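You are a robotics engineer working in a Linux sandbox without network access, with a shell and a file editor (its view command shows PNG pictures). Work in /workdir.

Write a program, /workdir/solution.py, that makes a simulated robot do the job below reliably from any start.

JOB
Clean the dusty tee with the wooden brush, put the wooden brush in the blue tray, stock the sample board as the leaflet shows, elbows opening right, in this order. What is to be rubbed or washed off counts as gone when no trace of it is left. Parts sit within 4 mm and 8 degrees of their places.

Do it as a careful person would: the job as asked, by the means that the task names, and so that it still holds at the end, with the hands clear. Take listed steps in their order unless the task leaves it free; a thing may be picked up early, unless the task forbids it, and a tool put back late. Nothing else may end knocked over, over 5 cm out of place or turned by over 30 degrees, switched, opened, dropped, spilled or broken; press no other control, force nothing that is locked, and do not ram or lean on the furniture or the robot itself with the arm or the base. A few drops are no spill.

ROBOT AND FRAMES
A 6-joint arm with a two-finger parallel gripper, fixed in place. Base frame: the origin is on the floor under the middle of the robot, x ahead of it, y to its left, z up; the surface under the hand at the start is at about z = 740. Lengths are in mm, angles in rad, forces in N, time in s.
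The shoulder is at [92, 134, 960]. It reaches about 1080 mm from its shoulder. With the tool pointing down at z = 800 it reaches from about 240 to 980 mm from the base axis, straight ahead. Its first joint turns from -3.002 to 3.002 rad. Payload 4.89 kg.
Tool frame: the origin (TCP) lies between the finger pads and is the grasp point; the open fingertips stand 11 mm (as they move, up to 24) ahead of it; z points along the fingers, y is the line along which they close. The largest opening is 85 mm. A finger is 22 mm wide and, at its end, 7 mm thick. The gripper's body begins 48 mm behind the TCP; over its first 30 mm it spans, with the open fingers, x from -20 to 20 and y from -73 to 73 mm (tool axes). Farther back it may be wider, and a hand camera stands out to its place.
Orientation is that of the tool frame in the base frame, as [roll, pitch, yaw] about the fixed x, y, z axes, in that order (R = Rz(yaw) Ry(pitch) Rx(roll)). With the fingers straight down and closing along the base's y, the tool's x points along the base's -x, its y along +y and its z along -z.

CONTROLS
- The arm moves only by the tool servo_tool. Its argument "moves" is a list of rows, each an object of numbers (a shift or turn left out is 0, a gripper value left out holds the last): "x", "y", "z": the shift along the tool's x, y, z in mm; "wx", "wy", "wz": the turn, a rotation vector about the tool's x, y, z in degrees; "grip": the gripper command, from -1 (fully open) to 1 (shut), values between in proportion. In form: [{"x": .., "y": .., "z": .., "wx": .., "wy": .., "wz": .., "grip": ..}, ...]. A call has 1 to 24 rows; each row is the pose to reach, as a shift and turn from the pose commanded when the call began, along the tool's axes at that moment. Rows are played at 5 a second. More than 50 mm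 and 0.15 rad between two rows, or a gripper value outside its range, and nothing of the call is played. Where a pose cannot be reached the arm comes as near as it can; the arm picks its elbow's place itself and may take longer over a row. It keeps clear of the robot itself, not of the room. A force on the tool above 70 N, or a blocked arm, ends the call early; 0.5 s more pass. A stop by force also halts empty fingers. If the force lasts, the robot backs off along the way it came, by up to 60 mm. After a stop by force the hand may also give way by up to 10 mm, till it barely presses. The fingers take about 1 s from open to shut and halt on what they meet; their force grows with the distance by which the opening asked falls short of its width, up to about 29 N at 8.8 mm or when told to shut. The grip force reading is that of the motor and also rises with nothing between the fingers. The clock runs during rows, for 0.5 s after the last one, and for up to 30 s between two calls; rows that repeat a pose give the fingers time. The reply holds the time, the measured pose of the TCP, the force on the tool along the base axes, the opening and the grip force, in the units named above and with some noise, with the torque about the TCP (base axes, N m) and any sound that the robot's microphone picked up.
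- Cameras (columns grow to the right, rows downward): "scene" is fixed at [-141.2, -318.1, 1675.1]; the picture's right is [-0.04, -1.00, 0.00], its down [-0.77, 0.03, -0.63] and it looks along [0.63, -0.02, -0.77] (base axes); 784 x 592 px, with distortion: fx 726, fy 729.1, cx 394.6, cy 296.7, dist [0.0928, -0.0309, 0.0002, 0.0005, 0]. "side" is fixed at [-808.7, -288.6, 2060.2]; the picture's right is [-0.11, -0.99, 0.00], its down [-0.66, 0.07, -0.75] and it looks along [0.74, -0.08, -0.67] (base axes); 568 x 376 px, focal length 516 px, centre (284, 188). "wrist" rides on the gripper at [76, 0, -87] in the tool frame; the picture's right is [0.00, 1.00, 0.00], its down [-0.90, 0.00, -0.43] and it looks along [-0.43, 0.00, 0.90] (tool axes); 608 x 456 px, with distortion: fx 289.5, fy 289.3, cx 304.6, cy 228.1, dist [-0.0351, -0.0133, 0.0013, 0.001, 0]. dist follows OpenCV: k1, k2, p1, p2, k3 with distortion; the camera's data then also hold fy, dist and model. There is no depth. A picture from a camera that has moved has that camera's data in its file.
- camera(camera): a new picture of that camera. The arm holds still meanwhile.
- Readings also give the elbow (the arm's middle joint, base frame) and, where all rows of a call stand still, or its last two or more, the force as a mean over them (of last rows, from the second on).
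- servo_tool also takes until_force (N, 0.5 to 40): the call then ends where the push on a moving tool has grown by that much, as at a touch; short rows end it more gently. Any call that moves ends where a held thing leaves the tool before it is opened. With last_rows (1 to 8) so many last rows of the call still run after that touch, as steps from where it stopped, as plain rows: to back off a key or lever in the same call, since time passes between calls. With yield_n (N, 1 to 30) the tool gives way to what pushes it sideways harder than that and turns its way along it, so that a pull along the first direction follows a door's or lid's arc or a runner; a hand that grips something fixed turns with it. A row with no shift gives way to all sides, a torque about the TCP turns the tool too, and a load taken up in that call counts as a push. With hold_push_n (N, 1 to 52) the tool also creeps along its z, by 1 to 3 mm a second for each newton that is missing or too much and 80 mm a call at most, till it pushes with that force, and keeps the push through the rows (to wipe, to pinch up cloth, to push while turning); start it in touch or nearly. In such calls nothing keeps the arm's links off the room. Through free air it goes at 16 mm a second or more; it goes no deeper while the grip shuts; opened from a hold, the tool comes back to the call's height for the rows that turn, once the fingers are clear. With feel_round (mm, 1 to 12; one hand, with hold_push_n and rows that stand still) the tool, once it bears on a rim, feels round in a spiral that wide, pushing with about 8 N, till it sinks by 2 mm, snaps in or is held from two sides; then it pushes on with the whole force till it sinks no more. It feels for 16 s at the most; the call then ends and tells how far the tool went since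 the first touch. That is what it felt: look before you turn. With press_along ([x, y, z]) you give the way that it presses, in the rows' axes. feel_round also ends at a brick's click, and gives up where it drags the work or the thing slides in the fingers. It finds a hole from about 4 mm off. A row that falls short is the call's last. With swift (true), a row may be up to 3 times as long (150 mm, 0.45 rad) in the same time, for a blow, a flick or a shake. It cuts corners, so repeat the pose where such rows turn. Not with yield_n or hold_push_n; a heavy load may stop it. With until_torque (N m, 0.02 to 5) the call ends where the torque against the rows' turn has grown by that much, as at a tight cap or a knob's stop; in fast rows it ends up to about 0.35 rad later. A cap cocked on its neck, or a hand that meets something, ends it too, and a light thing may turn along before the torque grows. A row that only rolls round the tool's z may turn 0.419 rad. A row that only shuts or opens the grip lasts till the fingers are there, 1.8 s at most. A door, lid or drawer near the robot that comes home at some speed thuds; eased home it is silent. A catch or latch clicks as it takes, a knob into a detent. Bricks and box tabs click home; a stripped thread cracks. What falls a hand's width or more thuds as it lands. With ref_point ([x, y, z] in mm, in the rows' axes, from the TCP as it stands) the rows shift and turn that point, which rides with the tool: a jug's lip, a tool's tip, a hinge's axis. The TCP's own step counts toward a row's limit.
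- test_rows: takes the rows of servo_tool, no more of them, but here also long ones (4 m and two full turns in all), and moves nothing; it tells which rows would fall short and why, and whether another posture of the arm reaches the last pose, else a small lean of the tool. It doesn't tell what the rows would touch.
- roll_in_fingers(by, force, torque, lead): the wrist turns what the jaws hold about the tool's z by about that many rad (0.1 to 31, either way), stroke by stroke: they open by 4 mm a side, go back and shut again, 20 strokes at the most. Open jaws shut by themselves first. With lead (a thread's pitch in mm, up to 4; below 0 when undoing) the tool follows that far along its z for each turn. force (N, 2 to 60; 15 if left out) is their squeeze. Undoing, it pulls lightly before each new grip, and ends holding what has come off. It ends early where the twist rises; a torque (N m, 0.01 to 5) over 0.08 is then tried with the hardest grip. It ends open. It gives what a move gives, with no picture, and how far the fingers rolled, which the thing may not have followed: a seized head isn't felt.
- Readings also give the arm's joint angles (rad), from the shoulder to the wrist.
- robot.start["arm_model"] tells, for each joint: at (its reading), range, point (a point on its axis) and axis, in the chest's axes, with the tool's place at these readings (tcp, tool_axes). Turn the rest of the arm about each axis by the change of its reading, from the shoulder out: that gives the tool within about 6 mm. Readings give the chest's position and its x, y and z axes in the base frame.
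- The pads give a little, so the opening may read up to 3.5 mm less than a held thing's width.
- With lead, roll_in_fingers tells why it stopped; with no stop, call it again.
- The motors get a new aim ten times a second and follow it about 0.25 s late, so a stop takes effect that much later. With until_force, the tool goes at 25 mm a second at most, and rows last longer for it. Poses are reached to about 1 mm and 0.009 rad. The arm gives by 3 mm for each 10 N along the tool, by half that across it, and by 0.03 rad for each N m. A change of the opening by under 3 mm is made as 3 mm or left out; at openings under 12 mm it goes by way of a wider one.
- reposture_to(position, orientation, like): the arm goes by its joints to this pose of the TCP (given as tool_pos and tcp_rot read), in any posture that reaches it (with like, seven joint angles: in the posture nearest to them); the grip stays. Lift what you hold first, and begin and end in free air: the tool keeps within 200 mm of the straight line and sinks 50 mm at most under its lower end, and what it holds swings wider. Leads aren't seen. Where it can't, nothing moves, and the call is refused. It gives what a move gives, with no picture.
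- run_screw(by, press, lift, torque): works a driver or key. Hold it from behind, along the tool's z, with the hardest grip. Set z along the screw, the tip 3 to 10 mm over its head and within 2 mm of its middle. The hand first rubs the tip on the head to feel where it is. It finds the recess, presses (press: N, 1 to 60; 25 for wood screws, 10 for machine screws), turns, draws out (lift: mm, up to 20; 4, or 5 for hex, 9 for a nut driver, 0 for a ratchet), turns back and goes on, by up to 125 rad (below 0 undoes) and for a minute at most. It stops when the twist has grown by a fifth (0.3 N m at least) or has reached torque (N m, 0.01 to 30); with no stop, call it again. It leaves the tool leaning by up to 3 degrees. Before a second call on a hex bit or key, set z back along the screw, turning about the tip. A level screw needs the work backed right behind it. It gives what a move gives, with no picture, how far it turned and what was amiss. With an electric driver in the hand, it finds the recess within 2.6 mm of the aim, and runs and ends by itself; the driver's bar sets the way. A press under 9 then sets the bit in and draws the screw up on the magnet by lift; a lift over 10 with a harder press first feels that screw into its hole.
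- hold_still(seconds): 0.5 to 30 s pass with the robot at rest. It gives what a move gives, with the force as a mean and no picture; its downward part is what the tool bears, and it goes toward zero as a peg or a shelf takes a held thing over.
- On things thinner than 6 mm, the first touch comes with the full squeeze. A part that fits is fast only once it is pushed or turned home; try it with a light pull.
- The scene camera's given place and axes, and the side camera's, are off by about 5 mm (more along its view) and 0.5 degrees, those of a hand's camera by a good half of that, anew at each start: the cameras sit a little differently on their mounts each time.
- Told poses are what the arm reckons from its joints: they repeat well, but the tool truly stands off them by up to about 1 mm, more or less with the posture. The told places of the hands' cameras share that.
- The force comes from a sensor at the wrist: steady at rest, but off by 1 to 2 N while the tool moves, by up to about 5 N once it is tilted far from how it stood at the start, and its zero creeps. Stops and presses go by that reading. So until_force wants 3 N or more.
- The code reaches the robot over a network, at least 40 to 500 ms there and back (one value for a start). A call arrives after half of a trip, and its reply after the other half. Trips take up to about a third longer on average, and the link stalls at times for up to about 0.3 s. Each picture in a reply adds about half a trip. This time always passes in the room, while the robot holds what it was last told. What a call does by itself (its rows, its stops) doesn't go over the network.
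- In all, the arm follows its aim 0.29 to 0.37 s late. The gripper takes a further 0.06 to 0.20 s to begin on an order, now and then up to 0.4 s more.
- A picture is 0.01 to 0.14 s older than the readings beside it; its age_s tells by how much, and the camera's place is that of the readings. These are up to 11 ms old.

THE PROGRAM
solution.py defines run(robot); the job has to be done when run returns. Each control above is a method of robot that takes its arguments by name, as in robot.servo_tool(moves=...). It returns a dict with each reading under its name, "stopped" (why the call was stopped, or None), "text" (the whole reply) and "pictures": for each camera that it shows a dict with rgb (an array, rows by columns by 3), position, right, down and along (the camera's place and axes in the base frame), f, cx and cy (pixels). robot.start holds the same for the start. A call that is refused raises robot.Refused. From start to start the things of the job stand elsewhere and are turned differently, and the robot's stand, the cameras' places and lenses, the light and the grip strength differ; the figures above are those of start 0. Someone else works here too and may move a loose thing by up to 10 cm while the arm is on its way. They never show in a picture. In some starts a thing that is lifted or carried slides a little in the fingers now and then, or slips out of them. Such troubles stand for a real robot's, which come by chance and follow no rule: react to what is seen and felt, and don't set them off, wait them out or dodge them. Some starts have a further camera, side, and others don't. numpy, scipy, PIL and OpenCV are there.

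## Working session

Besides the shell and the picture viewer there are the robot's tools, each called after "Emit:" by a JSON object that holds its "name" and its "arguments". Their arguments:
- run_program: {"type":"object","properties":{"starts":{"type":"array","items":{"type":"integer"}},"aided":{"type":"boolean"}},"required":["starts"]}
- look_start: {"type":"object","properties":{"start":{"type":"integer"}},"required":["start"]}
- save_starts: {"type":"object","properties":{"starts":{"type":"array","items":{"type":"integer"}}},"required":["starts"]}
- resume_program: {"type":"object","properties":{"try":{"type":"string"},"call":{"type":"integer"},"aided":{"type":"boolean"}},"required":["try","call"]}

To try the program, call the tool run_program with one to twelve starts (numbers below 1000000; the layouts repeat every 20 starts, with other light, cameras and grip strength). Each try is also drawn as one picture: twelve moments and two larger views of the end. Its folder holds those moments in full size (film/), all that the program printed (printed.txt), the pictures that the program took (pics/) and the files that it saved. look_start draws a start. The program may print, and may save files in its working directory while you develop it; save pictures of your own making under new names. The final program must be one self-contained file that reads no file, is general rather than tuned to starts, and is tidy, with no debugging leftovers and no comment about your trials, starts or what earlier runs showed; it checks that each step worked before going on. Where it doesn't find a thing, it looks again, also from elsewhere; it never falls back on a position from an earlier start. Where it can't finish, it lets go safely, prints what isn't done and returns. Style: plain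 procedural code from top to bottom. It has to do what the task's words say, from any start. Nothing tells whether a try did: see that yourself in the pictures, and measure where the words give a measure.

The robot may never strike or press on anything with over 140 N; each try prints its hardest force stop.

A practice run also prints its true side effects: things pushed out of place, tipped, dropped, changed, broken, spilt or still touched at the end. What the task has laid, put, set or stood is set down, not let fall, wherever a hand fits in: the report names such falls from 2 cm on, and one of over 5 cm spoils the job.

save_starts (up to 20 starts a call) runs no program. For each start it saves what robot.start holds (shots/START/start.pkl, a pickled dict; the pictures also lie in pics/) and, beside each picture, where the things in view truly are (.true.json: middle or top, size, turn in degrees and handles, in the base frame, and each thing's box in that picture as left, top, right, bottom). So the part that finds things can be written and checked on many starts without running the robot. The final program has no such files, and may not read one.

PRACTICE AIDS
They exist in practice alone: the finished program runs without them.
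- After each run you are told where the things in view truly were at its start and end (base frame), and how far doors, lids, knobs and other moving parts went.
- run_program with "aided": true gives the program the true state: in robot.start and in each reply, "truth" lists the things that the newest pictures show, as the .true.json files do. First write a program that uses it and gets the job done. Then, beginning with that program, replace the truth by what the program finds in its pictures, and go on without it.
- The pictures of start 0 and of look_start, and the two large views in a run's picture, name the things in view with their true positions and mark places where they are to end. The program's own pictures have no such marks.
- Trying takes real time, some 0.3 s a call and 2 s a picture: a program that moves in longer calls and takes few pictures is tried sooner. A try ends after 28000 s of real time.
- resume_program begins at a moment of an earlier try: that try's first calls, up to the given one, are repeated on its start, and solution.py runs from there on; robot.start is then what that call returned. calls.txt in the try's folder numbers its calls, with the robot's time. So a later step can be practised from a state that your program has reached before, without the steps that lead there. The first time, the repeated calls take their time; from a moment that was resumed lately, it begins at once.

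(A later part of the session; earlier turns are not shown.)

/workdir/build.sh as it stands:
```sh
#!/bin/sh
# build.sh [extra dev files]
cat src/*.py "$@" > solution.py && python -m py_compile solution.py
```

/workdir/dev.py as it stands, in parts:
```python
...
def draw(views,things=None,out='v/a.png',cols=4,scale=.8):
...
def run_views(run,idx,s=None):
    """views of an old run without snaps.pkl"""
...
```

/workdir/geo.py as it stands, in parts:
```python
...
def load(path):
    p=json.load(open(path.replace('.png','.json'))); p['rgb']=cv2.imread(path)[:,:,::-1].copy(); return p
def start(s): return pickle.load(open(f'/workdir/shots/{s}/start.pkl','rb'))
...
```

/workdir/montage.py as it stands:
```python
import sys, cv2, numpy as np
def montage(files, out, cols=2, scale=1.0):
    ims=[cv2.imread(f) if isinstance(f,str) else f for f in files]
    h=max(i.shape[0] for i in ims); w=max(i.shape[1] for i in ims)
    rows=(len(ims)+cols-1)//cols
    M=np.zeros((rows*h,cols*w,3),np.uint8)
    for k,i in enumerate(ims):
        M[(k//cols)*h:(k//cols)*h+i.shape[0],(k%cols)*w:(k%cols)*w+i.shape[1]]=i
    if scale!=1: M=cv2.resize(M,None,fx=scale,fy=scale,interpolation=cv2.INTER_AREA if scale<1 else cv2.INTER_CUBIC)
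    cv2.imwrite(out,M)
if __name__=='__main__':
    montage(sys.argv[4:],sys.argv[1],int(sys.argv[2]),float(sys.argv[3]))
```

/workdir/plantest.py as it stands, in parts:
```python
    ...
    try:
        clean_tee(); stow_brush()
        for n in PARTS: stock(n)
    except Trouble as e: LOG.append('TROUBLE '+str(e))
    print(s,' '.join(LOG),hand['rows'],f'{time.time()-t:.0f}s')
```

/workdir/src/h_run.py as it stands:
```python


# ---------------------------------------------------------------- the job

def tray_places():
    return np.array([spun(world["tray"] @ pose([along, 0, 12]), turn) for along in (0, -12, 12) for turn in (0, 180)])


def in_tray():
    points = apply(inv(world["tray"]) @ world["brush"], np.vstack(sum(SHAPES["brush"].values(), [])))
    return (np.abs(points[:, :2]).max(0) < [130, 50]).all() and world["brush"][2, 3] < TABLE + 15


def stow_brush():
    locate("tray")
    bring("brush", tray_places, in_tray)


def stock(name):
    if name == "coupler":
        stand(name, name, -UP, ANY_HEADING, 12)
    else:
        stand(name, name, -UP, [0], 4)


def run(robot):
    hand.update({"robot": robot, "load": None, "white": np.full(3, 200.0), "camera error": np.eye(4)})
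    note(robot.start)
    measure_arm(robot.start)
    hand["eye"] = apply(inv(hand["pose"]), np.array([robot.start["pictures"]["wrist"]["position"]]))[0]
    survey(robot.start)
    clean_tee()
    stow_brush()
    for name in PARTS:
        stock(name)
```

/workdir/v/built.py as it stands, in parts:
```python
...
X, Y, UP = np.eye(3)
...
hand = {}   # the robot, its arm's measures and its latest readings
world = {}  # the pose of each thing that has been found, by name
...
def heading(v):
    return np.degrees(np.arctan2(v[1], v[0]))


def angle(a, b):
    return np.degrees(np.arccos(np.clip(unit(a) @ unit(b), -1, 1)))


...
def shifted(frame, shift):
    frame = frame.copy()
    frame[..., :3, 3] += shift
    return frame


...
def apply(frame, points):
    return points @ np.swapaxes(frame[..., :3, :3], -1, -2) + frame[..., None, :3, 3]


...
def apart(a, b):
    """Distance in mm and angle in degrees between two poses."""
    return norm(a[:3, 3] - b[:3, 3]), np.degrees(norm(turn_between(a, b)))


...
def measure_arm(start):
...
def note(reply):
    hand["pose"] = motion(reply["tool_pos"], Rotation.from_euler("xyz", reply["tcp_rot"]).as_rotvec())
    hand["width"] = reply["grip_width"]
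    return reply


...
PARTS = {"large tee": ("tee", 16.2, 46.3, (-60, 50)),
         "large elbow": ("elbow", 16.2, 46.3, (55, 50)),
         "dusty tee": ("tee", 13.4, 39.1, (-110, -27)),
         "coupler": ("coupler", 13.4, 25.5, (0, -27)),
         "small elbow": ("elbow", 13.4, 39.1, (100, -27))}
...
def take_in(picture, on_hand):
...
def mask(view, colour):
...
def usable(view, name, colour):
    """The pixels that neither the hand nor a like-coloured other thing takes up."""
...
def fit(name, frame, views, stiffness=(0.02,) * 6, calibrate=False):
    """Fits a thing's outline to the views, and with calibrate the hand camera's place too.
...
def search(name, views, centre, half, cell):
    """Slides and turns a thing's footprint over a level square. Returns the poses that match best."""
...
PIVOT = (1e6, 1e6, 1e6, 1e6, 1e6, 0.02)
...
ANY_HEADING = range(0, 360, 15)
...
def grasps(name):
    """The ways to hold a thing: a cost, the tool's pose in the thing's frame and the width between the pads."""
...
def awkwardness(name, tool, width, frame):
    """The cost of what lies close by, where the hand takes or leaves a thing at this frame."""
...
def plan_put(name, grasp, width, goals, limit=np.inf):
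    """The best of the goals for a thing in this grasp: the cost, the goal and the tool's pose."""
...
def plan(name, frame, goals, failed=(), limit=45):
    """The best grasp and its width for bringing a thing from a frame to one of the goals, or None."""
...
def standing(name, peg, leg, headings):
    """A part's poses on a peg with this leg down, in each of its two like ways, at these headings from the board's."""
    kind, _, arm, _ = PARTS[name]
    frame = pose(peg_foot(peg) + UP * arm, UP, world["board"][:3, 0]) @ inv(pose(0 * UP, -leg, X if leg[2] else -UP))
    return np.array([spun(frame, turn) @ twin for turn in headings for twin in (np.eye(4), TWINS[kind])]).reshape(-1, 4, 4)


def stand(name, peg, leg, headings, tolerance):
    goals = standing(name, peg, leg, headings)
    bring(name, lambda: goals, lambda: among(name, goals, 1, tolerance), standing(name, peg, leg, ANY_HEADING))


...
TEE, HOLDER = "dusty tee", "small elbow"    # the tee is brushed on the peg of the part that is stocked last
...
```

```bash
cd /workdir && cat > t6.py <<'EOF'
import sys; sys.argv=['x','12']
exec(open('plantest.py').read())
for n,F in world.items(): print(n,(inv(world['board'])@F)[:3,3].round(), round(heading((inv(world['board'])@F)[:3,0])))
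name='large elbow'; F=world[name]; H=standing(name,name,-UP,ANY_HEADING)
res=[]
for c,gr,w in grasps(name):
    a=awkwardness(name,F@gr,w,F); p=plan_put(name,gr,w,H)
    if a<1e3: res.append((round(angle((F@gr)[:3,2],-UP)),round(a),p and round(p[0])))
print(res)
EOF
python t6.py
```

```text
12 brush:1a0>0a0 dusty t:45a0>45a0 brush:45a0>45a0 dusty t:45a0>45a0 brush:45a0>45a0 brush:0a0>0a0 large t:40a0>50a0 TROUBLE no way to take hold of the large elbow 2433 23s
board [-0.  0.  0.] 0
leaflet [-14. 190. -12.] 7
tray [385.  21. -12.] -82
brush [384.  33.  -2.] -82
large tee [-60.  50.  46.] 0
large elbow [  22. -166.    4.] -144
dusty tee [100. -27.  39.] 120
small elbow [-265.  -96.    1.] 103
coupler [ -85. -178.    1.] 165
[(45, 0, None), (35, 0, None), (35, 0, None), (20, 0, None), (20, 0, None), (0, 0, None), (0, 0, None), (20, 0, None), (20, 0, None), (30, 0, None), (30, 0, None), (35, 0, None), (35, 0, None), (40, 0, None), (40, 0, None), (45, 0, None), (45, 0, None), (45, 3, None), (45, 3, None), (35, 0, None), (35, 0, None), (20, 0, None), (20, 0, None), (0, 0, None), (0, 0, None), (20, 0, None), (20, 0, None), (30, 0, None), (30, 0, None), (35, 0, None), (35, 2, None), (40, 0, None), (45, 0, None)]
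```

```bash
cd /workdir && cat > t6.py <<'EOF'
from dev import *
W=pickle.load(open('v/worlds.pkl','rb'))
for s in map(int,sys.argv[1:]):
    st=start(s); hand.update(load=None,rows=0); note(st); measure_arm(st); hand['eye']=np.array([76.,0,-87])
    world.clear(); world.update(W[s][0]); world.pop('brush'); world['large tee']=standing('large tee','large tee',-UP,[0])[0]
    name='large elbow'; F=world[name]; H=standing(name,name,-UP,ANY_HEADING); line=f"{s} leaf {(inv(world['board'])@world['leaflet'])[1,3]:.0f}:"
    for turn in (None,0,30,60,90,120,150):
        world.pop(TEE,None)
        if turn is not None: world[TEE]=standing(TEE,HOLDER,-UP,[turn])[0]
        w=plan(name,F,H,limit=70)
        if w:
            p=plan_put(name,*w,H); line+=f" {turn}:{awkwardness(name,p[2],w[1],p[1]):.0f}@{heading((inv(world['board'])@p[2])[:3,2]):.0f}"
        else: line+=f" {turn}:--"
    print(line)
EOF
(python t6.py 0 1 2 3 4 5 6 7 8 9 > v/p1.txt 2>&1 & python t6.py 10 11 12 13 14 15 16 17 18 19 > v/p2.txt 2>&1; wait; cat v/p1.txt v/p2.txt)
```

```text
0 leaf 182: None:0@-165 0:0@-165 30:0@-150 60:10@-150 90:18@-150 120:0@-150 150:0@-165
1 leaf 224: None:0@-165 0:0@-165 30:2@120 60:19@135 90:-- 120:28@-165 150:0@-165
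2 leaf 168: None:0@-150 0:0@-150 30:0@-150 60:0@-135 90:0@-135 120:0@-150 150:0@-150
3 leaf 191: None:0@90 0:0@-150 30:0@-150 60:7@-150 90:9@-150 120:0@-150 150:0@-150
4 leaf 162: None:0@90 0:0@-165 30:0@-150 60:10@-150 90:18@-150 120:0@-150 150:0@-165
5 leaf 198: None:0@90 0:0@-150 30:0@-135 60:0@-135 90:0@-135 120:0@-150 150:0@-150
6 leaf 163: None:0@-165 0:0@-165 30:2@120 60:19@135 90:-- 120:28@-165 150:0@-165
7 leaf 202: None:0@-165 0:0@-165 30:0@-150 60:10@-150 90:18@-150 120:0@-150 150:0@-165
8 leaf 176: None:0@90 0:0@-165 30:0@-150 60:7@-150 90:9@-150 120:0@-150 150:0@-165
9 leaf 168: None:0@-165 0:0@-165 30:2@120 60:19@135 90:-- 120:28@-165 150:0@-165
10 leaf 146: None:0@90 0:0@-150 30:0@-150 60:0@-135 90:0@-135 120:0@-150 150:0@-150
11 leaf 226: None:0@150 0:22@105 30:2@120 60:19@135 90:-- 120:-- 150:--
12 leaf 190: None:0@90 0:0@-165 30:2@120 60:19@135 90:-- 120:-- 150:1@-165
13 leaf 203: None:0@-165 0:0@-165 30:2@120 60:19@135 90:-- 120:28@-165 150:0@-165
14 leaf 165: None:0@90 0:0@-150 30:0@-150 60:0@-135 90:0@-135 120:0@-150 150:0@-150
15 leaf 151: None:0@-165 0:0@-165 30:1@-150 60:10@-150 90:18@-150 120:1@-150 150:0@-165
16 leaf 224: None:0@90 0:0@-165 30:0@-150 60:7@-150 90:9@-150 120:0@-150 150:0@-165
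17 leaf 237: None:0@90 0:0@-165 30:0@-150 60:7@-150 90:9@-150 120:0@-150 150:0@-165
18 leaf 156: None:0@-165 0:0@-165 30:0@-150 60:10@-150 90:18@-150 120:0@-150 150:0@-165
19 leaf 196: None:0@-165 0:0@-165 30:0@-150 60:10@-150 90:18@-150 120:0@-150 150:0@-165
```

```bash
cd /workdir && python - <<'EOF'
s=open('src/h_run.py').read()
s=s.replace('''def stock(name):''','''def make_room():
    """Turns the tee side-on to the peg behind it, out of the hand's way."""
    behind = np.subtract(PARTS["large elbow"][3], PARTS[HOLDER][3])
    stand(TEE, HOLDER, -UP, [heading(behind) - 90], 6)


def stock(name):''').replace("    stow_brush()\n    for","    stow_brush()\n    make_room()\n    for")
open('src/h_run.py','w').write(s)
s=open('plantest.py').read().replace("stow_brush()\n","stow_brush(); make_room()\n"); open('plantest.py','w').write(s)
EOF
python plantest.py 11 12 && ./build.sh tail.py
```

```text
11 brush:12a0>0a0 dusty t:45a0>45a0 brush:45a0>45a0 dusty t:45a0>45a0 brush:45a0>45a0 brush:0a0>0a0 dusty t:0a0>0a0 large t:20a0>20a0STAGE large t:40a0>50a0 large e:45a0>45a2 large e:0a0>0a0 dusty t:0a0>0a0 coupler:40a0>50a0 small e:35a0>55a0 3238 26s
12 brush:1a0>0a0 dusty t:45a0>45a0 brush:45a0>45a0 dusty t:45a0>45a0 brush:45a0>45a0 brush:0a0>0a0 dusty t:0a0>0a0 large t:40a0>50a0 large e:45a0>45a2 large e:0a0>0a0 dusty t:0a0>0a0 coupler:40a0>50a0 small e:35a0>55a0 3140 8s
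```

Emit:
{"name": "run_program", "arguments": {"starts": [4,5,6,7,8,9,10,11,12,13], "aided": true}}

```text
start 4: the program ran to its end; ended at 971 s after 455 calls; force stops 0; side effects: none; picture: runs/044_start4/film.png
truly, at the start (base frame, mm): wooden brush middle [494.0, -599.0, 753.0], turned 80.0 degrees; dusty tee middle [387.0, -378.0, 753.0], turned 177.0 degrees; sample tray top [338.0, -694.0, 744.0], turned -131.0 degrees; large sample tee middle [902.0, -280.0, 756.0], turned 176.0 degrees; large sample elbow middle [472.0, -295.0, 756.0], turned 169.0 degrees; small sample coupler middle [591.0, -252.0, 753.0], turned -10.0 degrees; small sample elbow middle [736.0, -109.0, 753.0], turned 116.0 degrees; brush rest middle [386.0, -559.0, 750.0], turned -28.0 degrees
truly, at the end (base frame, mm): wooden brush middle [493.0, -636.0, 750.0], turned 76.0 degrees; dusty tee middle [538.0, -467.0, 779.0], turned 165.0 degrees; sample tray top [338.0, -694.0, 744.0], turned -131.0 degrees; large sample tee middle [902.0, -280.0, 756.0], turned 176.0 degrees; large sample elbow middle [472.0, -295.0, 756.0], turned 169.0 degrees; small sample coupler middle [591.0, -252.0, 753.0], turned -10.0 degrees; small sample elbow middle [736.0, -109.0, 753.0], turned 116.0 degrees; brush rest middle [386.0, -559.0, 750.0], turned -28.0 degrees; blue tray middle [338.0, -694.0, 750.0], turned -131.0 degrees; sample board leaflet middle [759.0, -649.0, 873.0], turned -135.0 degrees; small enamel tin middle [543.0, -996.0, 776.0], turned -135.0 degrees
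TROUBLE 482 inspect the tee is not on its peg
TROUBLE 482 put no way to put the brush down
TROUBLE 596 inspect the tee is not on its peg
TROUBLE 596 put no way to put the brush down
TROUBLE 711 inspect the tee is not on its peg
TROUBLE 711 put no way to put the brush down
TROUBLE 795 inspect the tee is not on its peg
TROUBLE 795 put no way to put the brush down
TROUBLE 878 inspect the tee is not on its peg
TROUBLE 878 put no way to put the brush down
TROUBLE 962 inspect the tee is not on its peg
TROUBLE 962 put no way to put the brush down
 ~~^^^^^^^^^
  File "solution.py", line 1025, in inspect
    raise Trouble("the tee is not on its peg")
<run_path>.Trouble: the tee is not on its peg

end t 971 calls 455 pics 128 real 451

start 5: the program ran to its end; ended at 1264 s after 535 calls; force stops 0; side effects: none; picture: runs/044_start5/film.png
truly, at the start (base frame, mm): wooden brush middle [416.0, -406.0, 763.0], turned 93.0 degrees; dusty tee middle [493.0, -269.0, 753.0], turned 26.0 degrees; sample tray top [379.0, -484.0, 744.0], turned -155.0 degrees; large sample tee middle [919.0, -55.0, 756.0], turned 171.0 degrees; large sample elbow middle [600.0, -203.0, 756.0], turned 114.0 degrees; small sample coupler middle [677.0, -96.0, 753.0], turned -68.0 degrees; small sample elbow middle [797.0, 4.0, 753.0], turned -80.0 degrees
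truly, at the end (base frame, mm): wooden brush middle [752.0, -232.0, 765.0], turned -146.0 degrees; dusty tee middle [609.0, -327.0, 779.0], turned 106.0 degrees; sample tray top [383.0, -484.0, 744.0], turned -156.0 degrees; large sample tee middle [919.0, -55.0, 756.0], turned 171.0 degrees; large sample elbow middle [600.0, -203.0, 756.0], turned 114.0 degrees; small sample coupler middle [677.0, -96.0, 753.0], turned -68.0 degrees; small sample elbow middle [797.0, 4.0, 753.0], turned -80.0 degrees; sample board leaflet middle [877.0, -502.0, 873.0], turned -126.0 degrees; brush rest middle [481.0, -427.0, 750.0], turned -55.0 degrees
TROUBLE 512 inspect the tee is not on its peg
TROUBLE 512 put no way to put the brush down
TROUBLE 644 inspect the tee is not on its peg
TROUBLE 644 put no way to put the brush down
TROUBLE 797 inspect the tee is not on its peg
TROUBLE 797 put no way to put the brush down
TROUBLE 928 inspect the tee is not on its peg
TROUBLE 928 put no way to put the brush down
TROUBLE 1124 inspect the tee is not on its peg
TROUBLE 1124 put no way to put the brush down
TROUBLE 1255 inspect the tee is not on its peg
TROUBLE 1255 put no way to put the brush down
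 ~~^^^^^^^^^
  File "solution.py", line 1025, in inspect
    raise Trouble("the tee is not on its peg")
<run_path>.Trouble: the tee is not on its peg

end t 1264 calls 535 pics 146 real 532

start 6: the program ran to its end; ended at 1176 s after 606 calls; force stops 0; side effects: none; picture: runs/044_start6/film.png
truly, at the start (base frame, mm): wooden brush middle [600.0, -498.0, 760.0], turned -75.0 degrees; dusty tee middle [463.0, -364.0, 753.0], turned -21.0 degrees; sample tray top [427.0, -590.0, 744.0], turned -135.0 degrees; large sample tee middle [947.0, -183.0, 756.0], turned -75.0 degrees; large sample elbow middle [651.0, -280.0, 756.0], turned -91.0 degrees; small sample coupler middle [669.0, -175.0, 753.0], turned -67.0 degrees; small sample elbow middle [749.0, -78.0, 753.0], turned -117.0 degrees
truly, at the end (base frame, mm): wooden brush middle [788.0, -395.0, 778.0], turned 44.0 degrees; dusty tee middle [644.0, -432.0, 779.0], turned 45.0 degrees; sample tray top [424.0, -589.0, 744.0], turned -135.0 degrees; large sample tee middle [947.0, -183.0, 756.0], turned -75.0 degrees; large sample elbow middle [651.0, -280.0, 756.0], turned -91.0 degrees; small sample coupler middle [669.0, -175.0, 753.0], turned -67.0 degrees; small sample elbow middle [749.0, -78.0, 753.0], turned -117.0 degrees; sample board leaflet middle [975.0, -507.0, 873.0], turned -136.0 degrees; brush rest middle [529.0, -516.0, 750.0], turned -46.0 degrees; blue tray middle [424.0, -589.0, 750.0], turned -135.0 degrees
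TROUBLE 422 inspect the tee is not on its peg
TROUBLE 422 put no way to put the brush down
TROUBLE 633 inspect the tee is not on its peg
TROUBLE 633 put no way to put the brush down
TROUBLE 755 inspect the tee is not on its peg
TROUBLE 755 put no way to put the brush down
TROUBLE 914 inspect the tee is not on its peg
TROUBLE 914 put no way to put the brush down
TROUBLE 1014 inspect the tee is not on its peg
TROUBLE 1014 put no way to put the brush down
TROUBLE 1045 pick the brush is not properly in the jaws
TROUBLE 1171 put no way to put the brush down
   ~~~~^^^^^^^
  File "solution.py", line 146, in play
    raise Trouble(f"the {hand['load']['name']} slipped")
<run_path>.Trouble: the brush slipped

end t 1176 calls 606 pics 173 real 565

start 7: the program ran to its end; ended at 1356 s after 620 calls; force stops 0; side effects: none; picture: runs/044_start7/film.png
truly, at the start (base frame, mm): wooden brush middle [553.0, -609.0, 755.0], turned -138.0 degrees; dusty tee middle [413.0, -347.0, 753.0], turned -51.0 degrees; sample tray top [387.0, -743.0, 744.0], turned -147.0 degrees; large sample tee middle [790.0, -187.0, 756.0], turned 71.0 degrees; large sample elbow middle [523.0, -288.0, 756.0], turned -170.0 degrees; small sample coupler middle [584.0, -231.0, 753.0], turned -40.0 degrees; small sample elbow middle [640.0, -145.0, 753.0], turned 49.0 degrees; brush rest middle [440.0, -564.0, 750.0], turned -30.0 degrees
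truly, at the end (base frame, mm): wooden brush middle [568.0, -298.0, 765.0], turned -100.0 degrees; dusty tee middle [538.0, -468.0, 779.0], turned 165.0 degrees; sample tray top [387.0, -743.0, 744.0], turned -147.0 degrees; large sample tee middle [790.0, -187.0, 756.0], turned 71.0 degrees; large sample elbow middle [517.0, -275.0, 756.0], turned -171.0 degrees; small sample coupler middle [585.0, -231.0, 753.0], turned -40.0 degrees; small sample elbow middle [640.0, -145.0, 753.0], turned 49.0 degrees; brush rest middle [440.0, -564.0, 750.0], turned -30.0 degrees; sample board leaflet middle [866.0, -594.0, 873.0], turned -144.0 degrees
TROUBLE 70 put the brush slipped
TROUBLE 436 inspect the tee is not on its peg
TROUBLE 436 put no way to put the brush down
TROUBLE 617 inspect the tee is not on its peg
TROUBLE 617 put no way to put the brush down
TROUBLE 778 inspect the tee is not on its peg
TROUBLE 778 put no way to put the brush down
TROUBLE 907 inspect the tee is not on its peg
TROUBLE 907 put no way to put the brush down
TROUBLE 1126 inspect the tee is not on its peg
TROUBLE 1126 put no way to put the brush down
TROUBLE 1349 inspect the tee is not on its peg
TROUBLE 1349 put no way to put the brush down
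 ~~^^^^^^^^^
  File "solution.py", line 1025, in inspect
    raise Trouble("the tee is not on its peg")
<run_path>.Trouble: the tee is not on its peg

end t 1356 calls 620 pics 156 real 614

start 8: the program ran to its end; ended at 995 s after 493 calls; force stops 0; side effects: none; picture: runs/044_start8/film.png
truly, at the start (base frame, mm): wooden brush middle [484.0, -471.0, 758.0], turned 26.0 degrees; dusty tee middle [444.0, -315.0, 753.0], turned 64.0 degrees; sample tray top [408.0, -540.0, 744.0], turned -143.0 degrees; large sample tee middle [913.0, -92.0, 756.0], turned -103.0 degrees; large sample elbow middle [635.0, -223.0, 756.0], turned -167.0 degrees; small sample coupler middle [703.0, -102.0, 753.0], turned -74.0 degrees; small sample elbow middle [743.0, -1.0, 753.0], turned 139.0 degrees
truly, at the end (base frame, mm): wooden brush middle [587.0, -523.0, 750.0], turned 70.0 degrees; dusty tee middle [644.0, -361.0, 779.0], turned 0.0 degrees; sample tray top [408.0, -540.0, 744.0], turned -143.0 degrees; large sample tee middle [913.0, -92.0, 756.0], turned -103.0 degrees; large sample elbow middle [635.0, -223.0, 756.0], turned -167.0 degrees; small sample coupler middle [703.0, -102.0, 753.0], turned -74.0 degrees; small sample elbow middle [743.0, -1.0, 753.0], turned 139.0 degrees; brush rest middle [490.0, -461.0, 750.0], turned -44.0 degrees; blue tray middle [408.0, -540.0, 750.0], turned -143.0 degrees; small enamel tin middle [649.0, -890.0, 776.0], turned -135.0 degrees; sample board leaflet middle [970.0, -466.0, 873.0], turned -144.0 degrees
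TROUBLE 411 inspect the tee is not on its peg
TROUBLE 411 put no way to put the brush down
TROUBLE 531 inspect the tee is not on its peg
TROUBLE 531 put no way to put the brush down
TROUBLE 639 inspect the tee is not on its peg
TROUBLE 639 put no way to put the brush down
TROUBLE 758 inspect the tee is not on its peg
TROUBLE 758 put no way to put the brush down
TROUBLE 866 inspect the tee is not on its peg
TROUBLE 866 put no way to put the brush down
TROUBLE 986 inspect the tee is not on its peg
TROUBLE 986 put no way to put the brush down
 ~~^^^^^^^^^
  File "solution.py", line 1025, in inspect
    raise Trouble("the tee is not on its peg")
<run_path>.Trouble: the tee is not on its peg

end t 995 calls 493 pics 136 real 440

start 9: the program ran to its end; ended at 1279 s after 523 calls; force stops 0; side effects: none; picture: runs/044_start9/film.png
truly, at the start (base frame, mm): wooden brush middle [594.0, -564.0, 756.0], turned -71.0 degrees; dusty tee middle [449.0, -381.0, 753.0], turned -46.0 degrees; sample tray top [390.0, -700.0, 744.0], turned -161.0 degrees; large sample tee middle [813.0, -157.0, 756.0], turned -178.0 degrees; large sample elbow middle [549.0, -304.0, 756.0], turned -81.0 degrees; small sample coupler middle [623.0, -194.0, 753.0], turned -28.0 degrees; small sample elbow middle [756.0, -66.0, 753.0], turned -44.0 degrees
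truly, at the end (base frame, mm): wooden brush middle [508.0, -607.0, 757.0], turned 49.0 degrees; dusty tee middle [609.0, -467.0, 779.0], turned 165.0 degrees; sample tray top [390.0, -700.0, 744.0], turned -161.0 degrees; large sample tee middle [813.0, -157.0, 756.0], turned -178.0 degrees; large sample elbow middle [549.0, -304.0, 756.0], turned -81.0 degrees; small sample coupler middle [623.0, -194.0, 753.0], turned -28.0 degrees; small sample elbow middle [756.0, -66.0, 753.0], turned -44.0 degrees; brush rest middle [491.0, -566.0, 750.0], turned -34.0 degrees; blue tray middle [390.0, -700.0, 750.0], turned -161.0 degrees; small enamel tin middle [614.0, -996.0, 776.0], turned -135.0 degrees; sample board leaflet middle [905.0, -583.0, 873.0], turned -137.0 degrees
TROUBLE 565 inspect the tee is not on its peg
TROUBLE 565 put no way to put the brush down
TROUBLE 733 inspect the tee is not on its peg
TROUBLE 733 put no way to put the brush down
TROUBLE 867 travel no free way for the arm
TROUBLE 867 put no way to put the brush down
TROUBLE 1012 inspect the tee is not on its peg
TROUBLE 1012 put no way to put the brush down
TROUBLE 1155 inspect the tee is not on its peg
TROUBLE 1155 put no way to put the brush down
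TROUBLE 1270 inspect the tee is not on its peg
TROUBLE 1270 put no way to put the brush down
 ~~^^^^^^^^^
  File "solution.py", line 1025, in inspect
    raise Trouble("the tee is not on its peg")
<run_path>.Trouble: the tee is not on its peg

end t 1279 calls 523 pics 140 real 522

start 10: the program ran to its end; ended at 1167 s after 588 calls; force stops 0; side effects: none; picture: runs/044_start10/film.png
truly, at the start (base frame, mm): wooden brush middle [474.0, -506.0, 762.0], turned -137.0 degrees; dusty tee middle [447.0, -238.0, 753.0], turned -161.0 degrees; sample tray top [420.0, -547.0, 744.0], turned -132.0 degrees; large sample tee middle [824.0, 94.0, 756.0], turned 65.0 degrees; large sample elbow middle [500.0, -117.0, 756.0], turned -33.0 degrees; small sample coupler middle [585.0, -45.0, 753.0], turned -72.0 degrees; small sample elbow middle [778.0, -14.0, 753.0], turned 139.0 degrees
truly, at the end (base frame, mm): wooden brush middle [734.0, -258.0, 761.0], turned -165.0 degrees; dusty tee middle [573.0, -290.0, 779.0], turned 61.0 degrees; sample tray top [420.0, -547.0, 744.0], turned -132.0 degrees; large sample tee middle [824.0, 94.0, 756.0], turned 65.0 degrees; large sample elbow middle [499.0, -113.0, 756.0], turned -34.0 degrees; small sample coupler middle [585.0, -45.0, 753.0], turned -72.0 degrees; small sample elbow middle [778.0, -14.0, 753.0], turned 139.0 degrees; sample board leaflet middle [790.0, -453.0, 873.0], turned -125.0 degrees; brush rest middle [456.0, -390.0, 750.0], turned -35.0 degrees; blue tray middle [420.0, -547.0, 750.0], turned -132.0 degrees
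TROUBLE 472 inspect the tee is not on its peg
TROUBLE 472 put no way to put the brush down
TROUBLE 585 inspect the tee is not on its peg
TROUBLE 585 put no way to put the brush down
TROUBLE 644 pick the brush is not properly in the jaws
TROUBLE 768 inspect the tee is not on its peg
TROUBLE 768 put no way to put the brush down
TROUBLE 880 inspect the tee is not on its peg
TROUBLE 880 put no way to put the brush down
TROUBLE 1036 inspect the tee is not on its peg
TROUBLE 1036 put no way to put the brush down
TROUBLE 1158 inspect the tee is not on its peg
TROUBLE 1158 put no way to put the brush down
 ~~^^^^^^^^^
  File "solution.py", line 1025, in inspect
    raise Trouble("the tee is not on its peg")
<run_path>.Trouble: the tee is not on its peg

end t 1167 calls 588 pics 166 real 522

start 11: the program ran to its end; ended at 449 s after 218 calls; force stops 0; side effects: none; picture: runs/044_start11/film.png
truly, at the start (base frame, mm): wooden brush middle [616.0, -628.0, 754.0], turned 80.0 degrees; dusty tee middle [473.0, -444.0, 753.0], turned -20.0 degrees; sample tray top [470.0, -746.0, 744.0], turned -124.0 degrees; large sample tee middle [1007.0, -192.0, 756.0], turned -165.0 degrees; large sample elbow middle [593.0, -321.0, 756.0], turned -104.0 degrees; small sample coupler middle [668.0, -263.0, 753.0], turned -28.0 degrees; small sample elbow middle [760.0, -145.0, 753.0], turned 69.0 degrees
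truly, at the end (base frame, mm): wooden brush middle [780.0, -402.0, 769.0], turned -140.0 degrees; dusty tee middle [644.0, -503.0, 779.0], turned 81.0 degrees; sample tray top [470.0, -746.0, 744.0], turned -124.0 degrees; large sample tee middle [1007.0, -192.0, 756.0], turned -165.0 degrees; large sample elbow middle [593.0, -321.0, 756.0], turned -104.0 degrees; small sample coupler middle [668.0, -263.0, 753.0], turned -28.0 degrees; small sample elbow middle [760.0, -145.0, 753.0], turned 69.0 degrees; sample board leaflet middle [966.0, -664.0, 873.0], turned -135.0 degrees; brush rest middle [515.0, -602.0, 750.0], turned -43.0 degrees
TROUBLE 401 inspect the tee is not on its peg
TROUBLE 401 put no way to put the brush down
TROUBLE 432 put the brush slipped
TROUBLE 432 put no way to put the brush down
TROUBLE 448 bring no way to take hold of the brush
  File "solution.py", line 922, in bring
    raise Trouble(f"no way to take hold of the {name}")
<run_path>.Trouble: no way to take hold of the brush

end t 448 calls 218 pics 59 real 233

start 12: the program ran to its end; ended at 1033 s after 546 calls; force stops 0; side effects: none; picture: runs/044_start12/film.png
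truly, at the start (base frame, mm): wooden brush middle [341.0, -561.0, 765.0], turned 95.0 degrees; dusty tee middle [446.0, -419.0, 753.0], turned -131.0 degrees; sample tray top [406.0, -737.0, 744.0], turned -127.0 degrees; large sample tee middle [912.0, -294.0, 756.0], turned -82.0 degrees; large sample elbow middle [548.0, -337.0, 756.0], turned -9.0 degrees; small sample coupler middle [597.0, -265.0, 753.0], turned -59.0 degrees; small sample elbow middle [786.0, -215.0, 753.0], turned -122.0 degrees
truly, at the end (base frame, mm): wooden brush middle [714.0, -477.0, 778.0], turned 49.0 degrees; dusty tee middle [573.0, -503.0, 779.0], turned 164.0 degrees; sample tray top [406.0, -738.0, 744.0], turned -127.0 degrees; large sample tee middle [912.0, -294.0, 756.0], turned -82.0 degrees; large sample elbow middle [544.0, -334.0, 756.0], turned -8.0 degrees; small sample coupler middle [597.0, -265.0, 753.0], turned -59.0 degrees; small sample elbow middle [786.0, -215.0, 753.0], turned -122.0 degrees; brush rest middle [398.0, -549.0, 750.0], turned -22.0 degrees; sample board leaflet middle [877.0, -634.0, 873.0], turned -128.0 degrees; blue tray middle [406.0, -738.0, 750.0], turned -127.0 degrees
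TROUBLE 144 travel the brush slipped
TROUBLE 343 put something is in the way of the brush
TROUBLE 343 put no way to put the brush down
TROUBLE 425 inspect the tee is not on its peg
TROUBLE 425 put no way to put the brush down
TROUBLE 456 travel the brush slipped
TROUBLE 592 inspect the tee is not on its peg
TROUBLE 592 put no way to put the brush down
TROUBLE 798 inspect the tee is not on its peg
TROUBLE 798 put no way to put the brush down
TROUBLE 875 inspect the tee is not on its peg
TROUBLE 875 put no way to put the brush down
TROUBLE 952 inspect the tee is not on its peg
TROUBLE 952 put no way to put the brush down
TROUBLE 1025 travel the brush slipped
TROUBLE 1025 put no way to put the brush down
^^^^^^^^^^^^^^
  File "solution.py", line 146, in play
    raise Trouble(f"the {hand['load']['name']} slipped")
<run_path>.Trouble: the brush slipped

end t 1033 calls 546 pics 154 real 465

start 13: the program ran to its end; ended at 1031 s after 540 calls; force stops 0; side effects: none; picture: runs/044_start13/film.png
truly, at the start (base frame, mm): wooden brush middle [500.0, -595.0, 755.0], turned 138.0 degrees; dusty tee middle [503.0, -349.0, 753.0], turned 66.0 degrees; sample tray top [397.0, -627.0, 744.0], turned -124.0 degrees; large sample tee middle [842.0, -34.0, 756.0], turned 0.0 degrees; large sample elbow middle [640.0, -309.0, 756.0], turned -103.0 degrees; small sample coupler middle [687.0, -174.0, 753.0], turned -58.0 degrees; small sample elbow middle [757.0, -112.0, 753.0], turned 179.0 degrees
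truly, at the end (base frame, mm): wooden brush middle [587.0, -592.0, 750.0], turned 70.0 degrees; dusty tee middle [644.0, -432.0, 779.0], turned 0.0 degrees; sample tray top [397.0, -627.0, 744.0], turned -124.0 degrees; large sample tee middle [842.0, -34.0, 756.0], turned 0.0 degrees; large sample elbow middle [640.0, -309.0, 756.0], turned -103.0 degrees; small sample coupler middle [687.0, -174.0, 753.0], turned -58.0 degrees; small sample elbow middle [757.0, -112.0, 753.0], turned 179.0 degrees; brush rest middle [455.0, -527.0, 750.0], turned -24.0 degrees; blue tray middle [397.0, -627.0, 750.0], turned -124.0 degrees; sample board leaflet middle [870.0, -659.0, 873.0], turned -143.0 degrees; small enamel tin middle [649.0, -960.0, 776.0], turned -135.0 degrees
TROUBLE 395 inspect the tee is not on its peg
TROUBLE 395 put no way to put the brush down
TROUBLE 428 put the brush slipped
TROUBLE 435 put something is in the way of the brush
TROUBLE 454 pick the fingers met something beside the brush
TROUBLE 533 inspect the tee is not on its peg
TROUBLE 533 put no way to put the brush down
TROUBLE 666 inspect the tee is not on its peg
TROUBLE 666 put no way to put the brush down
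TROUBLE 768 inspect the tee is not on its peg
TROUBLE 768 put no way to put the brush down
TROUBLE 808 feel the brush slipped
TROUBLE 912 inspect the tee is not on its peg
TROUBLE 912 put no way to put the brush down
TROUBLE 1024 inspect the tee is not on its peg
TROUBLE 1024 put no way to put the brush down
 ~~^^^^^^^^^
  File "solution.py", line 1025, in inspect
    raise Trouble("the tee is not on its peg")
<run_path>.Trouble: the tee is not on its peg

end t 1031 calls 540 pics 147 real 453
```

```bash
cd /workdir
cat >> dev.py <<'EOF'
_SN={}
def snaps(run):
    if run not in _SN: _SN[run]=pickle.load(open(f'/workdir/runs/{run}/snaps.pkl','rb')),sorted(glob.glob(f'/workdir/runs/{run}/pics/*wrist.png'))
    return _SN[run][0]
def replay(run,i):
    """view i of a run, with world and hand as they stood"""
    S=snaps(run); fs=_SN[run][1][-len(S):]; w,h=S[i]['state']; world.clear(); world.update(w); hand.update(h)
    return take_in(load(fs[i]),True)
def tagged(run,tag): return [i for i,s in enumerate(snaps(run)) if tag in s['tags'][:3]]
EOF
cat > t7.py <<'EOF'
from dev import *
ims=[]
for s in (4,8,11):
    run=f'044_start{s}'; line=''
    for i in tagged(run,'inspect')[:12]:
        v=replay(run,i); F,sh,n=fit(TEE,world[TEE],[v],PIVOT); line+=f" {sh:.2f}/{n}"
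        if sh<.66 and len(ims)<6 or i==tagged(run,'inspect')[0] and s==4:
            ims+=[draw([v],{TEE:F},None)[0][0:230,130:480],cv2.cvtColor((mask(v,'grey')*150+usable(v,TEE,'grey')*100).astype(np.uint8),cv2.COLOR_GRAY2BGR)[0:230,130:480]]
    print(s,line)
montage(ims,'v/a.png',2,1.7)
EOF
python t7.py
```

```text
4  0.83/58 0.84/57 0.83/60 0.82/61 0.73/96 0.96/97 0.72/98 0.71/97 0.70/97 0.75/97 0.47/97 0.54/79
8  0.86/73 0.90/78 0.91/75 0.80/82 0.73/106 0.71/106 0.61/102 0.52/92 0.57/104 0.54/92 0.56/102 0.52/92
11  0.84/81 0.71/77 0.81/80 0.83/76 0.85/97 0.80/97 0.75/96 0.56/95
```

View /workdir/v/a.png

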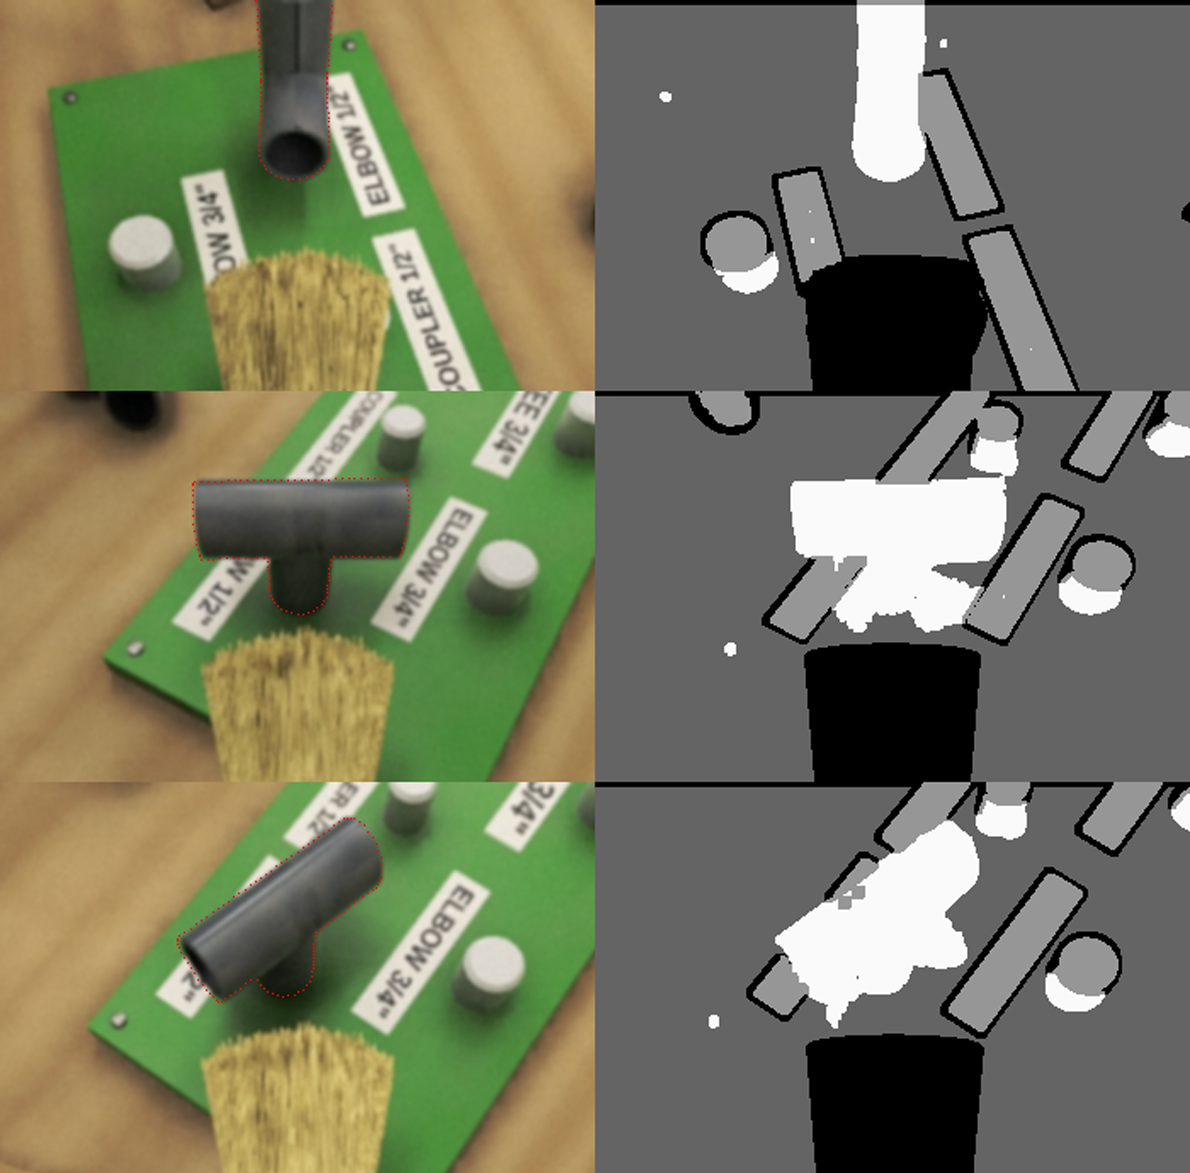

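```bash
cd /workdir && cat > t8.py <<'EOF'
from dev import *
import dev
g=dev.__dict__
om=mask; TH=[-.75]; CUT=[0]
def m2(view,colour):
    if colour!='grey': return om(view,colour)
    k=('g',TH[0])
    if k not in view['masks']:
        rgb=view['rgb']/hand['white']*200+5; red,blue=np.log(rgb[...,0]/rgb[...,1]),np.log(rgb[...,2]/rgb[...,1])
        f=(red-blue<.17)&(blue<.3)&(red+blue>TH[0]); view['masks'][k]=cv2.morphologyEx(f.astype(np.uint8),cv2.MORPH_OPEN,np.ones((3,3)))
    return view['masks'][k]
g['mask']=m2; oo=outline
def o2(p,F,v,a):
    P=oo(p,F,v,a); return P[apply(F,P)[:,2]>752+CUT[0]]
g['outline']=o2
cases=[]
for s in range(4,14):
    run=f'044_start{s}'
    for i in tagged(run,'inspect')[:10:2]:
        v=replay(run,i); cases.append(('insp',TEE,[v],dict(world),dict(hand)))
for s,idx in ((0,105),(1,145),(2,125),(3,145)):
    vs=run_views(f'041_start{s}',[idx,idx+1,idx+2]); world.clear(); world.update(pickle.load(open(f'runs/041_start{s}/world.pkl','rb')))
    for n in ('large tee','large elbow',TEE,'coupler'): world[n]=standing(n,n,-UP,[0])[0]
    for n in ('large elbow',TEE,'coupler'): cases.append((n,n,vs,dict(world),dict(hand)))
for th in (-.2,-.35,-.5):
  for cut in (0,22,32):
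    TH[0]=th; CUT[0]=cut; R={}
    for tag,n,vs,w,h in cases:
        world.clear(); world.update(w); hand.update(h); F,sh,c=fit(n,world[n],vs,PIVOT); R.setdefault(tag,[]).append((sh,c/len(vs),apart(F,world[n])[1]))
    print(th,cut,' | '.join(f"{t} min {np.min(r,0)[0]:.2f} med {np.median(r,0)[0]:.2f} n{np.min(r,0)[1]:.0f}"+(f" {np.array(r)[:,2].round(1)}" if t=='large elbow' else '') for t,r in R.items()))
EOF
python t8.py; for s in 4 8 9 10; do grep -E "inspect ->|dust_off|brush_so" runs/044_start$s/log.txt | head -22 | sed -E 's/.*inspect -> \[[^]]*\] ([xz][-0-9.]*).*/\1/; s/.*dust_off (.*)/|\1/; s/.*brush_socket -> (.).*/\1/' | tr '\n' ' '; echo; done
```

```text
-0.2 0 insp min 0.23 med 0.53 n58 | large elbow min 0.38 med 0.48 n12 [3.8 1.7 0.4 2. ] | dusty tee min 0.47 med 0.63 n44 | coupler min 0.32 med 0.44 n31
-0.2 22 insp min 0.35 med 0.65 n52 | large elbow min 0.64 med 0.76 n3 [3.9 1.5 3.6 2. ] | dusty tee min 0.63 med 0.73 n29 | coupler min 0.03 med 0.69 n12
-0.2 32 insp min 0.43 med 0.80 n30 | large elbow min 0.67 med 0.80 n1 [4.  1.4 1.7 2. ] | dusty tee min 0.63 med 0.83 n18 | coupler min 0.00 med 0.90 n10
-0.35 0 insp min 0.30 med 0.70 n58 | large elbow min 0.57 med 0.62 n12 [3.2 1.  4.1 1.5] | dusty tee min 0.59 med 0.69 n44 | coupler min 0.39 med 0.51 n31
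-0.35 22 insp min 0.43 med 0.71 n57 | large elbow min 0.81 med 0.85 n3 [3.3 0.8 0.7 1.5] | dusty tee min 0.63 med 0.74 n28 | coupler min 0.05 med 0.71 n12
-0.35 32 insp min 0.48 med 0.81 n33 | large elbow min 0.82 med 0.90 n1 [3.3 0.7 1.7 1.5] | dusty tee min 0.67 med 0.81 n18 | coupler min 0.03 med 0.90 n10
-0.5 0 insp min 0.43 med 0.78 n58 | large elbow min 0.73 med 0.77 n12 [2.6 0.5 2.1 1. ] | dusty tee min 0.65 med 0.69 n44 | coupler min 0.44 med 0.57 n31
-0.5 22 insp min 0.43 med 0.78 n58 | large elbow min 0.84 med 0.91 n3 [2.8 0.3 1.1 1. ] | dusty tee min 0.67 med 0.71 n28 | coupler min 0.08 med 0.79 n12
-0.5 32 insp min 0.49 med 0.83 n29 | large elbow min 0.88 med 0.90 n1 [2.8 0.3 1.7 1. ] | dusty tee min 0.67 med 0.77 n18 | coupler min 0.03 med 0.93 n10
|[-0. -0. -1.] z-150.1 T z-151.0 T z-149.8 T z-151.6 |[0. 1. 0.] x-15.0 x-15.3 x-14.6 x-14.8 x-15.4 x-14.8 |[-0. -1. -0.] |[-0. -1. -0.] |[-0. -1. -0.] |[-0. -1. -0.] |[-0. -1. -0.] |[-0. -1. -0.]     dust_off(ways[0]) 
|[-0. -0. -1.] z44.4 T z42.2 T z42.0 T z39.8 |[0. 1. 0.] x91.9 x96.0 |[0. 1. 0.] |[0. 1. 0.] |[0. 1. 0.] |[0. 1. 0.] |[0. 1. 0.]     dust_off(ways[0])   File "solution.py", line 1064, in dust_off 
|[-0. -0. -1.] z-135.2 T z-137.0 T z-136.1 T z-139.4 |[0. 1. 0.] x-91.4 x-93.6 x-96.4 x-98.2 x-100.4 x-106.2 |[-0. -1. -0.] x-105.0 x-103.2 |[-0. -1. -0.] x15.3 |[-0. -1. -0.] x-135.2 
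|[-0. -0. -1.] z-134.9 T z-136.3 T z-135.7 T z-137.9 |[0. 1. 0.] x-90.2 x-91.5 x-93.2 x-94.3 x82.2 x75.0 |[-0. -1. -0.] x75.3 |[-0. -1. -0.] |[-0. -1. -0.] x87.8 |[-0. -1. -0.] |[-0. -1. -0.] 
```

```bash
cd /workdir && python - <<'EOF'
s=open('t8.py').read()
a=s.index('for s,idx in')
s=s[:a]+'''for s,I in ((0,(91,98,105)),(1,(131,138,145)),(2,(114,121,128)),(3,(131,138,145))):
  for n,idx in zip(('large elbow',TEE,'coupler'),I):
    vs=run_views(f'041_start{s}',[idx,idx+1,idx+2]); world.clear(); world.update(pickle.load(open(f'runs/041_start{s}/world.pkl','rb')))
    world.pop('coupler',0)
    for m in ('large tee','large elbow',TEE,n): world[m]=standing(m,m,-UP,[0])[0]
    cases.append((n,n,vs,dict(world),dict(hand)))
exec(src[src.index('def fit('):src.index('def search(')].replace('< 1.5).sum','< TOL[0]).sum'),g); TOL=g['TOL']=[1.5]; fit=g['fit']
for th,cut,tol,dz in ((-.5,22,1.5,0),(-.5,22,2.5,0),(-.4,22,2.5,0),(-.6,22,2.5,0),(-.5,0,2.5,0),(-.5,28,2.5,0),(-.5,22,2.5,-10),(-.5,22,2.5,-20)):
    TH[0]=th; CUT[0]=cut+dz; R={}; TOL[0]=tol
    for tag,n,vs,w,h in cases:
        world.clear(); world.update(w); hand.update(h); F,sh,c=fit(n,shifted(world[n],UP*dz),vs,PIVOT); R.setdefault(tag,[]).append((sh,c/len(vs),apart(F,world[n])[1]))
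    print(th,cut,tol,dz,' | '.join(f"{t[:7]} {np.min(r,0)[0]:.2f} {np.median(r,0)[0]:.2f} {np.max(r,0)[0]:.2f} n{np.min(r,0)[1]:.0f}"+(f" {np.array(r)[:,2].round(1)}" if t=='large elbow' else '') for t,r in R.items()))
'''
open('t8.py','w').write(s)
EOF
python t8.py
```

```text
-0.5 22 1.5 0 insp 0.43 0.78 1.00 n58 | large e 0.80 0.94 0.97 n74 [2.7 0.2 0.6 0.9] | dusty t 0.61 0.83 0.90 n79 | coupler 0.76 0.79 0.81 n34
-0.5 22 2.5 0 insp 0.62 0.92 1.00 n58 | large e 0.97 0.99 1.00 n74 [2.7 0.2 0.6 0.9] | dusty t 0.86 0.94 0.98 n79 | coupler 0.85 0.88 0.89 n34
-0.4 22 2.5 0 insp 0.65 0.89 1.00 n57 | large e 0.97 0.98 1.00 n74 [2.8 0.3 0.7 1. ] | dusty t 0.92 0.94 0.97 n79 | coupler 0.79 0.82 0.85 n34
-0.6 22 2.5 0 insp 0.60 0.94 1.00 n58 | large e 0.98 0.99 1.00 n73 [2.7 0.1 0.4 0.7] | dusty t 0.84 0.93 0.97 n79 | coupler 0.88 0.91 0.93 n34
-0.5 0 2.5 0 insp 0.49 0.93 1.00 n58 | large e 0.86 0.88 0.98 n89 [2.7 0.2 0.6 0.8] | dusty t 0.85 0.91 0.94 n88 | coupler 0.58 0.64 0.72 n52
-0.5 28 2.5 0 insp 0.62 0.93 1.00 n50 | large e 0.96 0.99 1.00 n70 [2.7 0.2 0.6 0.9] | dusty t 0.86 0.94 0.98 n73 | coupler 0.92 0.93 0.98 n30
-0.5 22 2.5 -10 insp 0.08 0.37 0.84 n45 | large e 0.43 0.52 0.54 n85 [5.5 3.7 2.2 2.4] | dusty t 0.31 0.33 0.36 n85 | coupler 0.41 0.44 0.45 n38
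-0.5 22 2.5 -20 insp 0.04 0.19 0.77 n52 | large e 0.36 0.36 0.38 n87 [4.2 6.5 3.1 3.7] | dusty t 0.22 0.24 0.31 n93 | coupler 0.35 0.38 0.41 n40
```

```bash
cd /workdir && for s in 7 12 6 11 13; do echo "== $s"; grep -B4 -A4 -m3 "slipped" runs/044_start$s/log.txt | grep -v "feel ->\|inspect" | sed 's/stopped: stopped in//' | cut -c1-215 | head -$([ $s = 12 ] && echo 26 || echo 9); done
```

```text
== 7
[69 c34 p15] pick -> w 18.1
[69 c34 p15] put 
[70 c35 p15]    row 3: the held thing left the tool; the commanded pose is now the measured one [-0.2, 0.4, -0.3] w 0.0
[70 c35 p15] TROUBLE in put the brush slipped
[70 c35 p15] let_go 
[84 c44 p18] locate -> brush [550.0, -604.4, 756.3] x-137.7 up[-0.1, -0.05, 0.99]
[84 c44 p18] pick brush tilt 26 w 17
== 12
[142 c78 p28] pick -> w 40.0
[143 c79 p28] dust_off [-0. -0. -1.]
[144 c80 p28]    row 1: the held thing left the tool; the commanded pose is now the measured one [1.7, 0.1, 0.6] w 0.0
[144 c80 p28] TROUBLE in travel the brush slipped
[144 c80 p28] let_go 
[174 c101 p37] take_stock 
[174 c101 p37] take_stock -> ['board', 'leaflet', 'tray', 'large tee', 'large elbow', 'dusty tee', 'small elbow', 'coupler', 'brush']
[185 c107 p40] locate -> brush [700.4, -451.8, 767.0] x45.6 up[0.08, -0.58, 0.81]
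--
[454 c247 p74] pick -> w 19.1
[454 c247 p74] put 
[456 c249 p74]    row 4: the held thing left the tool; the commanded pose is now the measured one [-1.3, 0.2, 0.6] w 0.0
[456 c249 p74] TROUBLE in travel the brush slipped
[456 c249 p74] let_go 
[468 c258 p77] locate -> brush [619.2, -329.6, 753.1] x-104.2 up[0.07, 0.05, 1.0]
[468 c258 p77] pick brush tilt 16 w 17
--
[1022 c541 p154] pick -> w 40.0
[1023 c542 p154] dust_off [-0. -1. -0.]
[1025 c543 p154]    row 4: the held thing left the tool; the commanded pose is now the measured one [1.8, 1.0, 0.6] w 7.6
[1025 c543 p154] TROUBLE in travel the brush slipped
[1025 c543 p154] let_go 
[1025 c543 p154] put 
[1025 c543 p154] TROUBLE in put no way to put the brush down
[1030 c544 p154]    row 24: touch [1.5, 0.8, 1.8] w 0.0
== 6
  File "solution.py", line 181, in move
    if not play(poses):
           ~~~~^^^^^^^
  File "solution.py", line 146, in play
    raise Trouble(f"the {hand['load']['name']} slipped")
<run_path>.Trouble: the brush slipped

== 11
[418 c202 p55] pick brush tilt 32 w 17
[431 c207 p56] pick -> w 15.6
[431 c207 p56] put 
[432 c208 p56] TROUBLE in put the brush slipped
[432 c208 p56] let_go 
[432 c208 p56] put 
[432 c208 p56] TROUBLE in put no way to put the brush down
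[435 c209 p56]    row 12: touch [1.7, 1.2, 1.7] w 9.5
== 13
[416 c203 p54] pick brush tilt 14 w 17
[427 c208 p55] pick -> w 13.5
[427 c208 p55] put 
[428 c209 p55] TROUBLE in put the brush slipped
[428 c209 p55] let_go 
[428 c209 p55] put 
[435 c213 p56]    row 10: touch [0.9, -0.2, 1.0] w 8.2
--
[800 c413 p112] pick -> w 17.5
```

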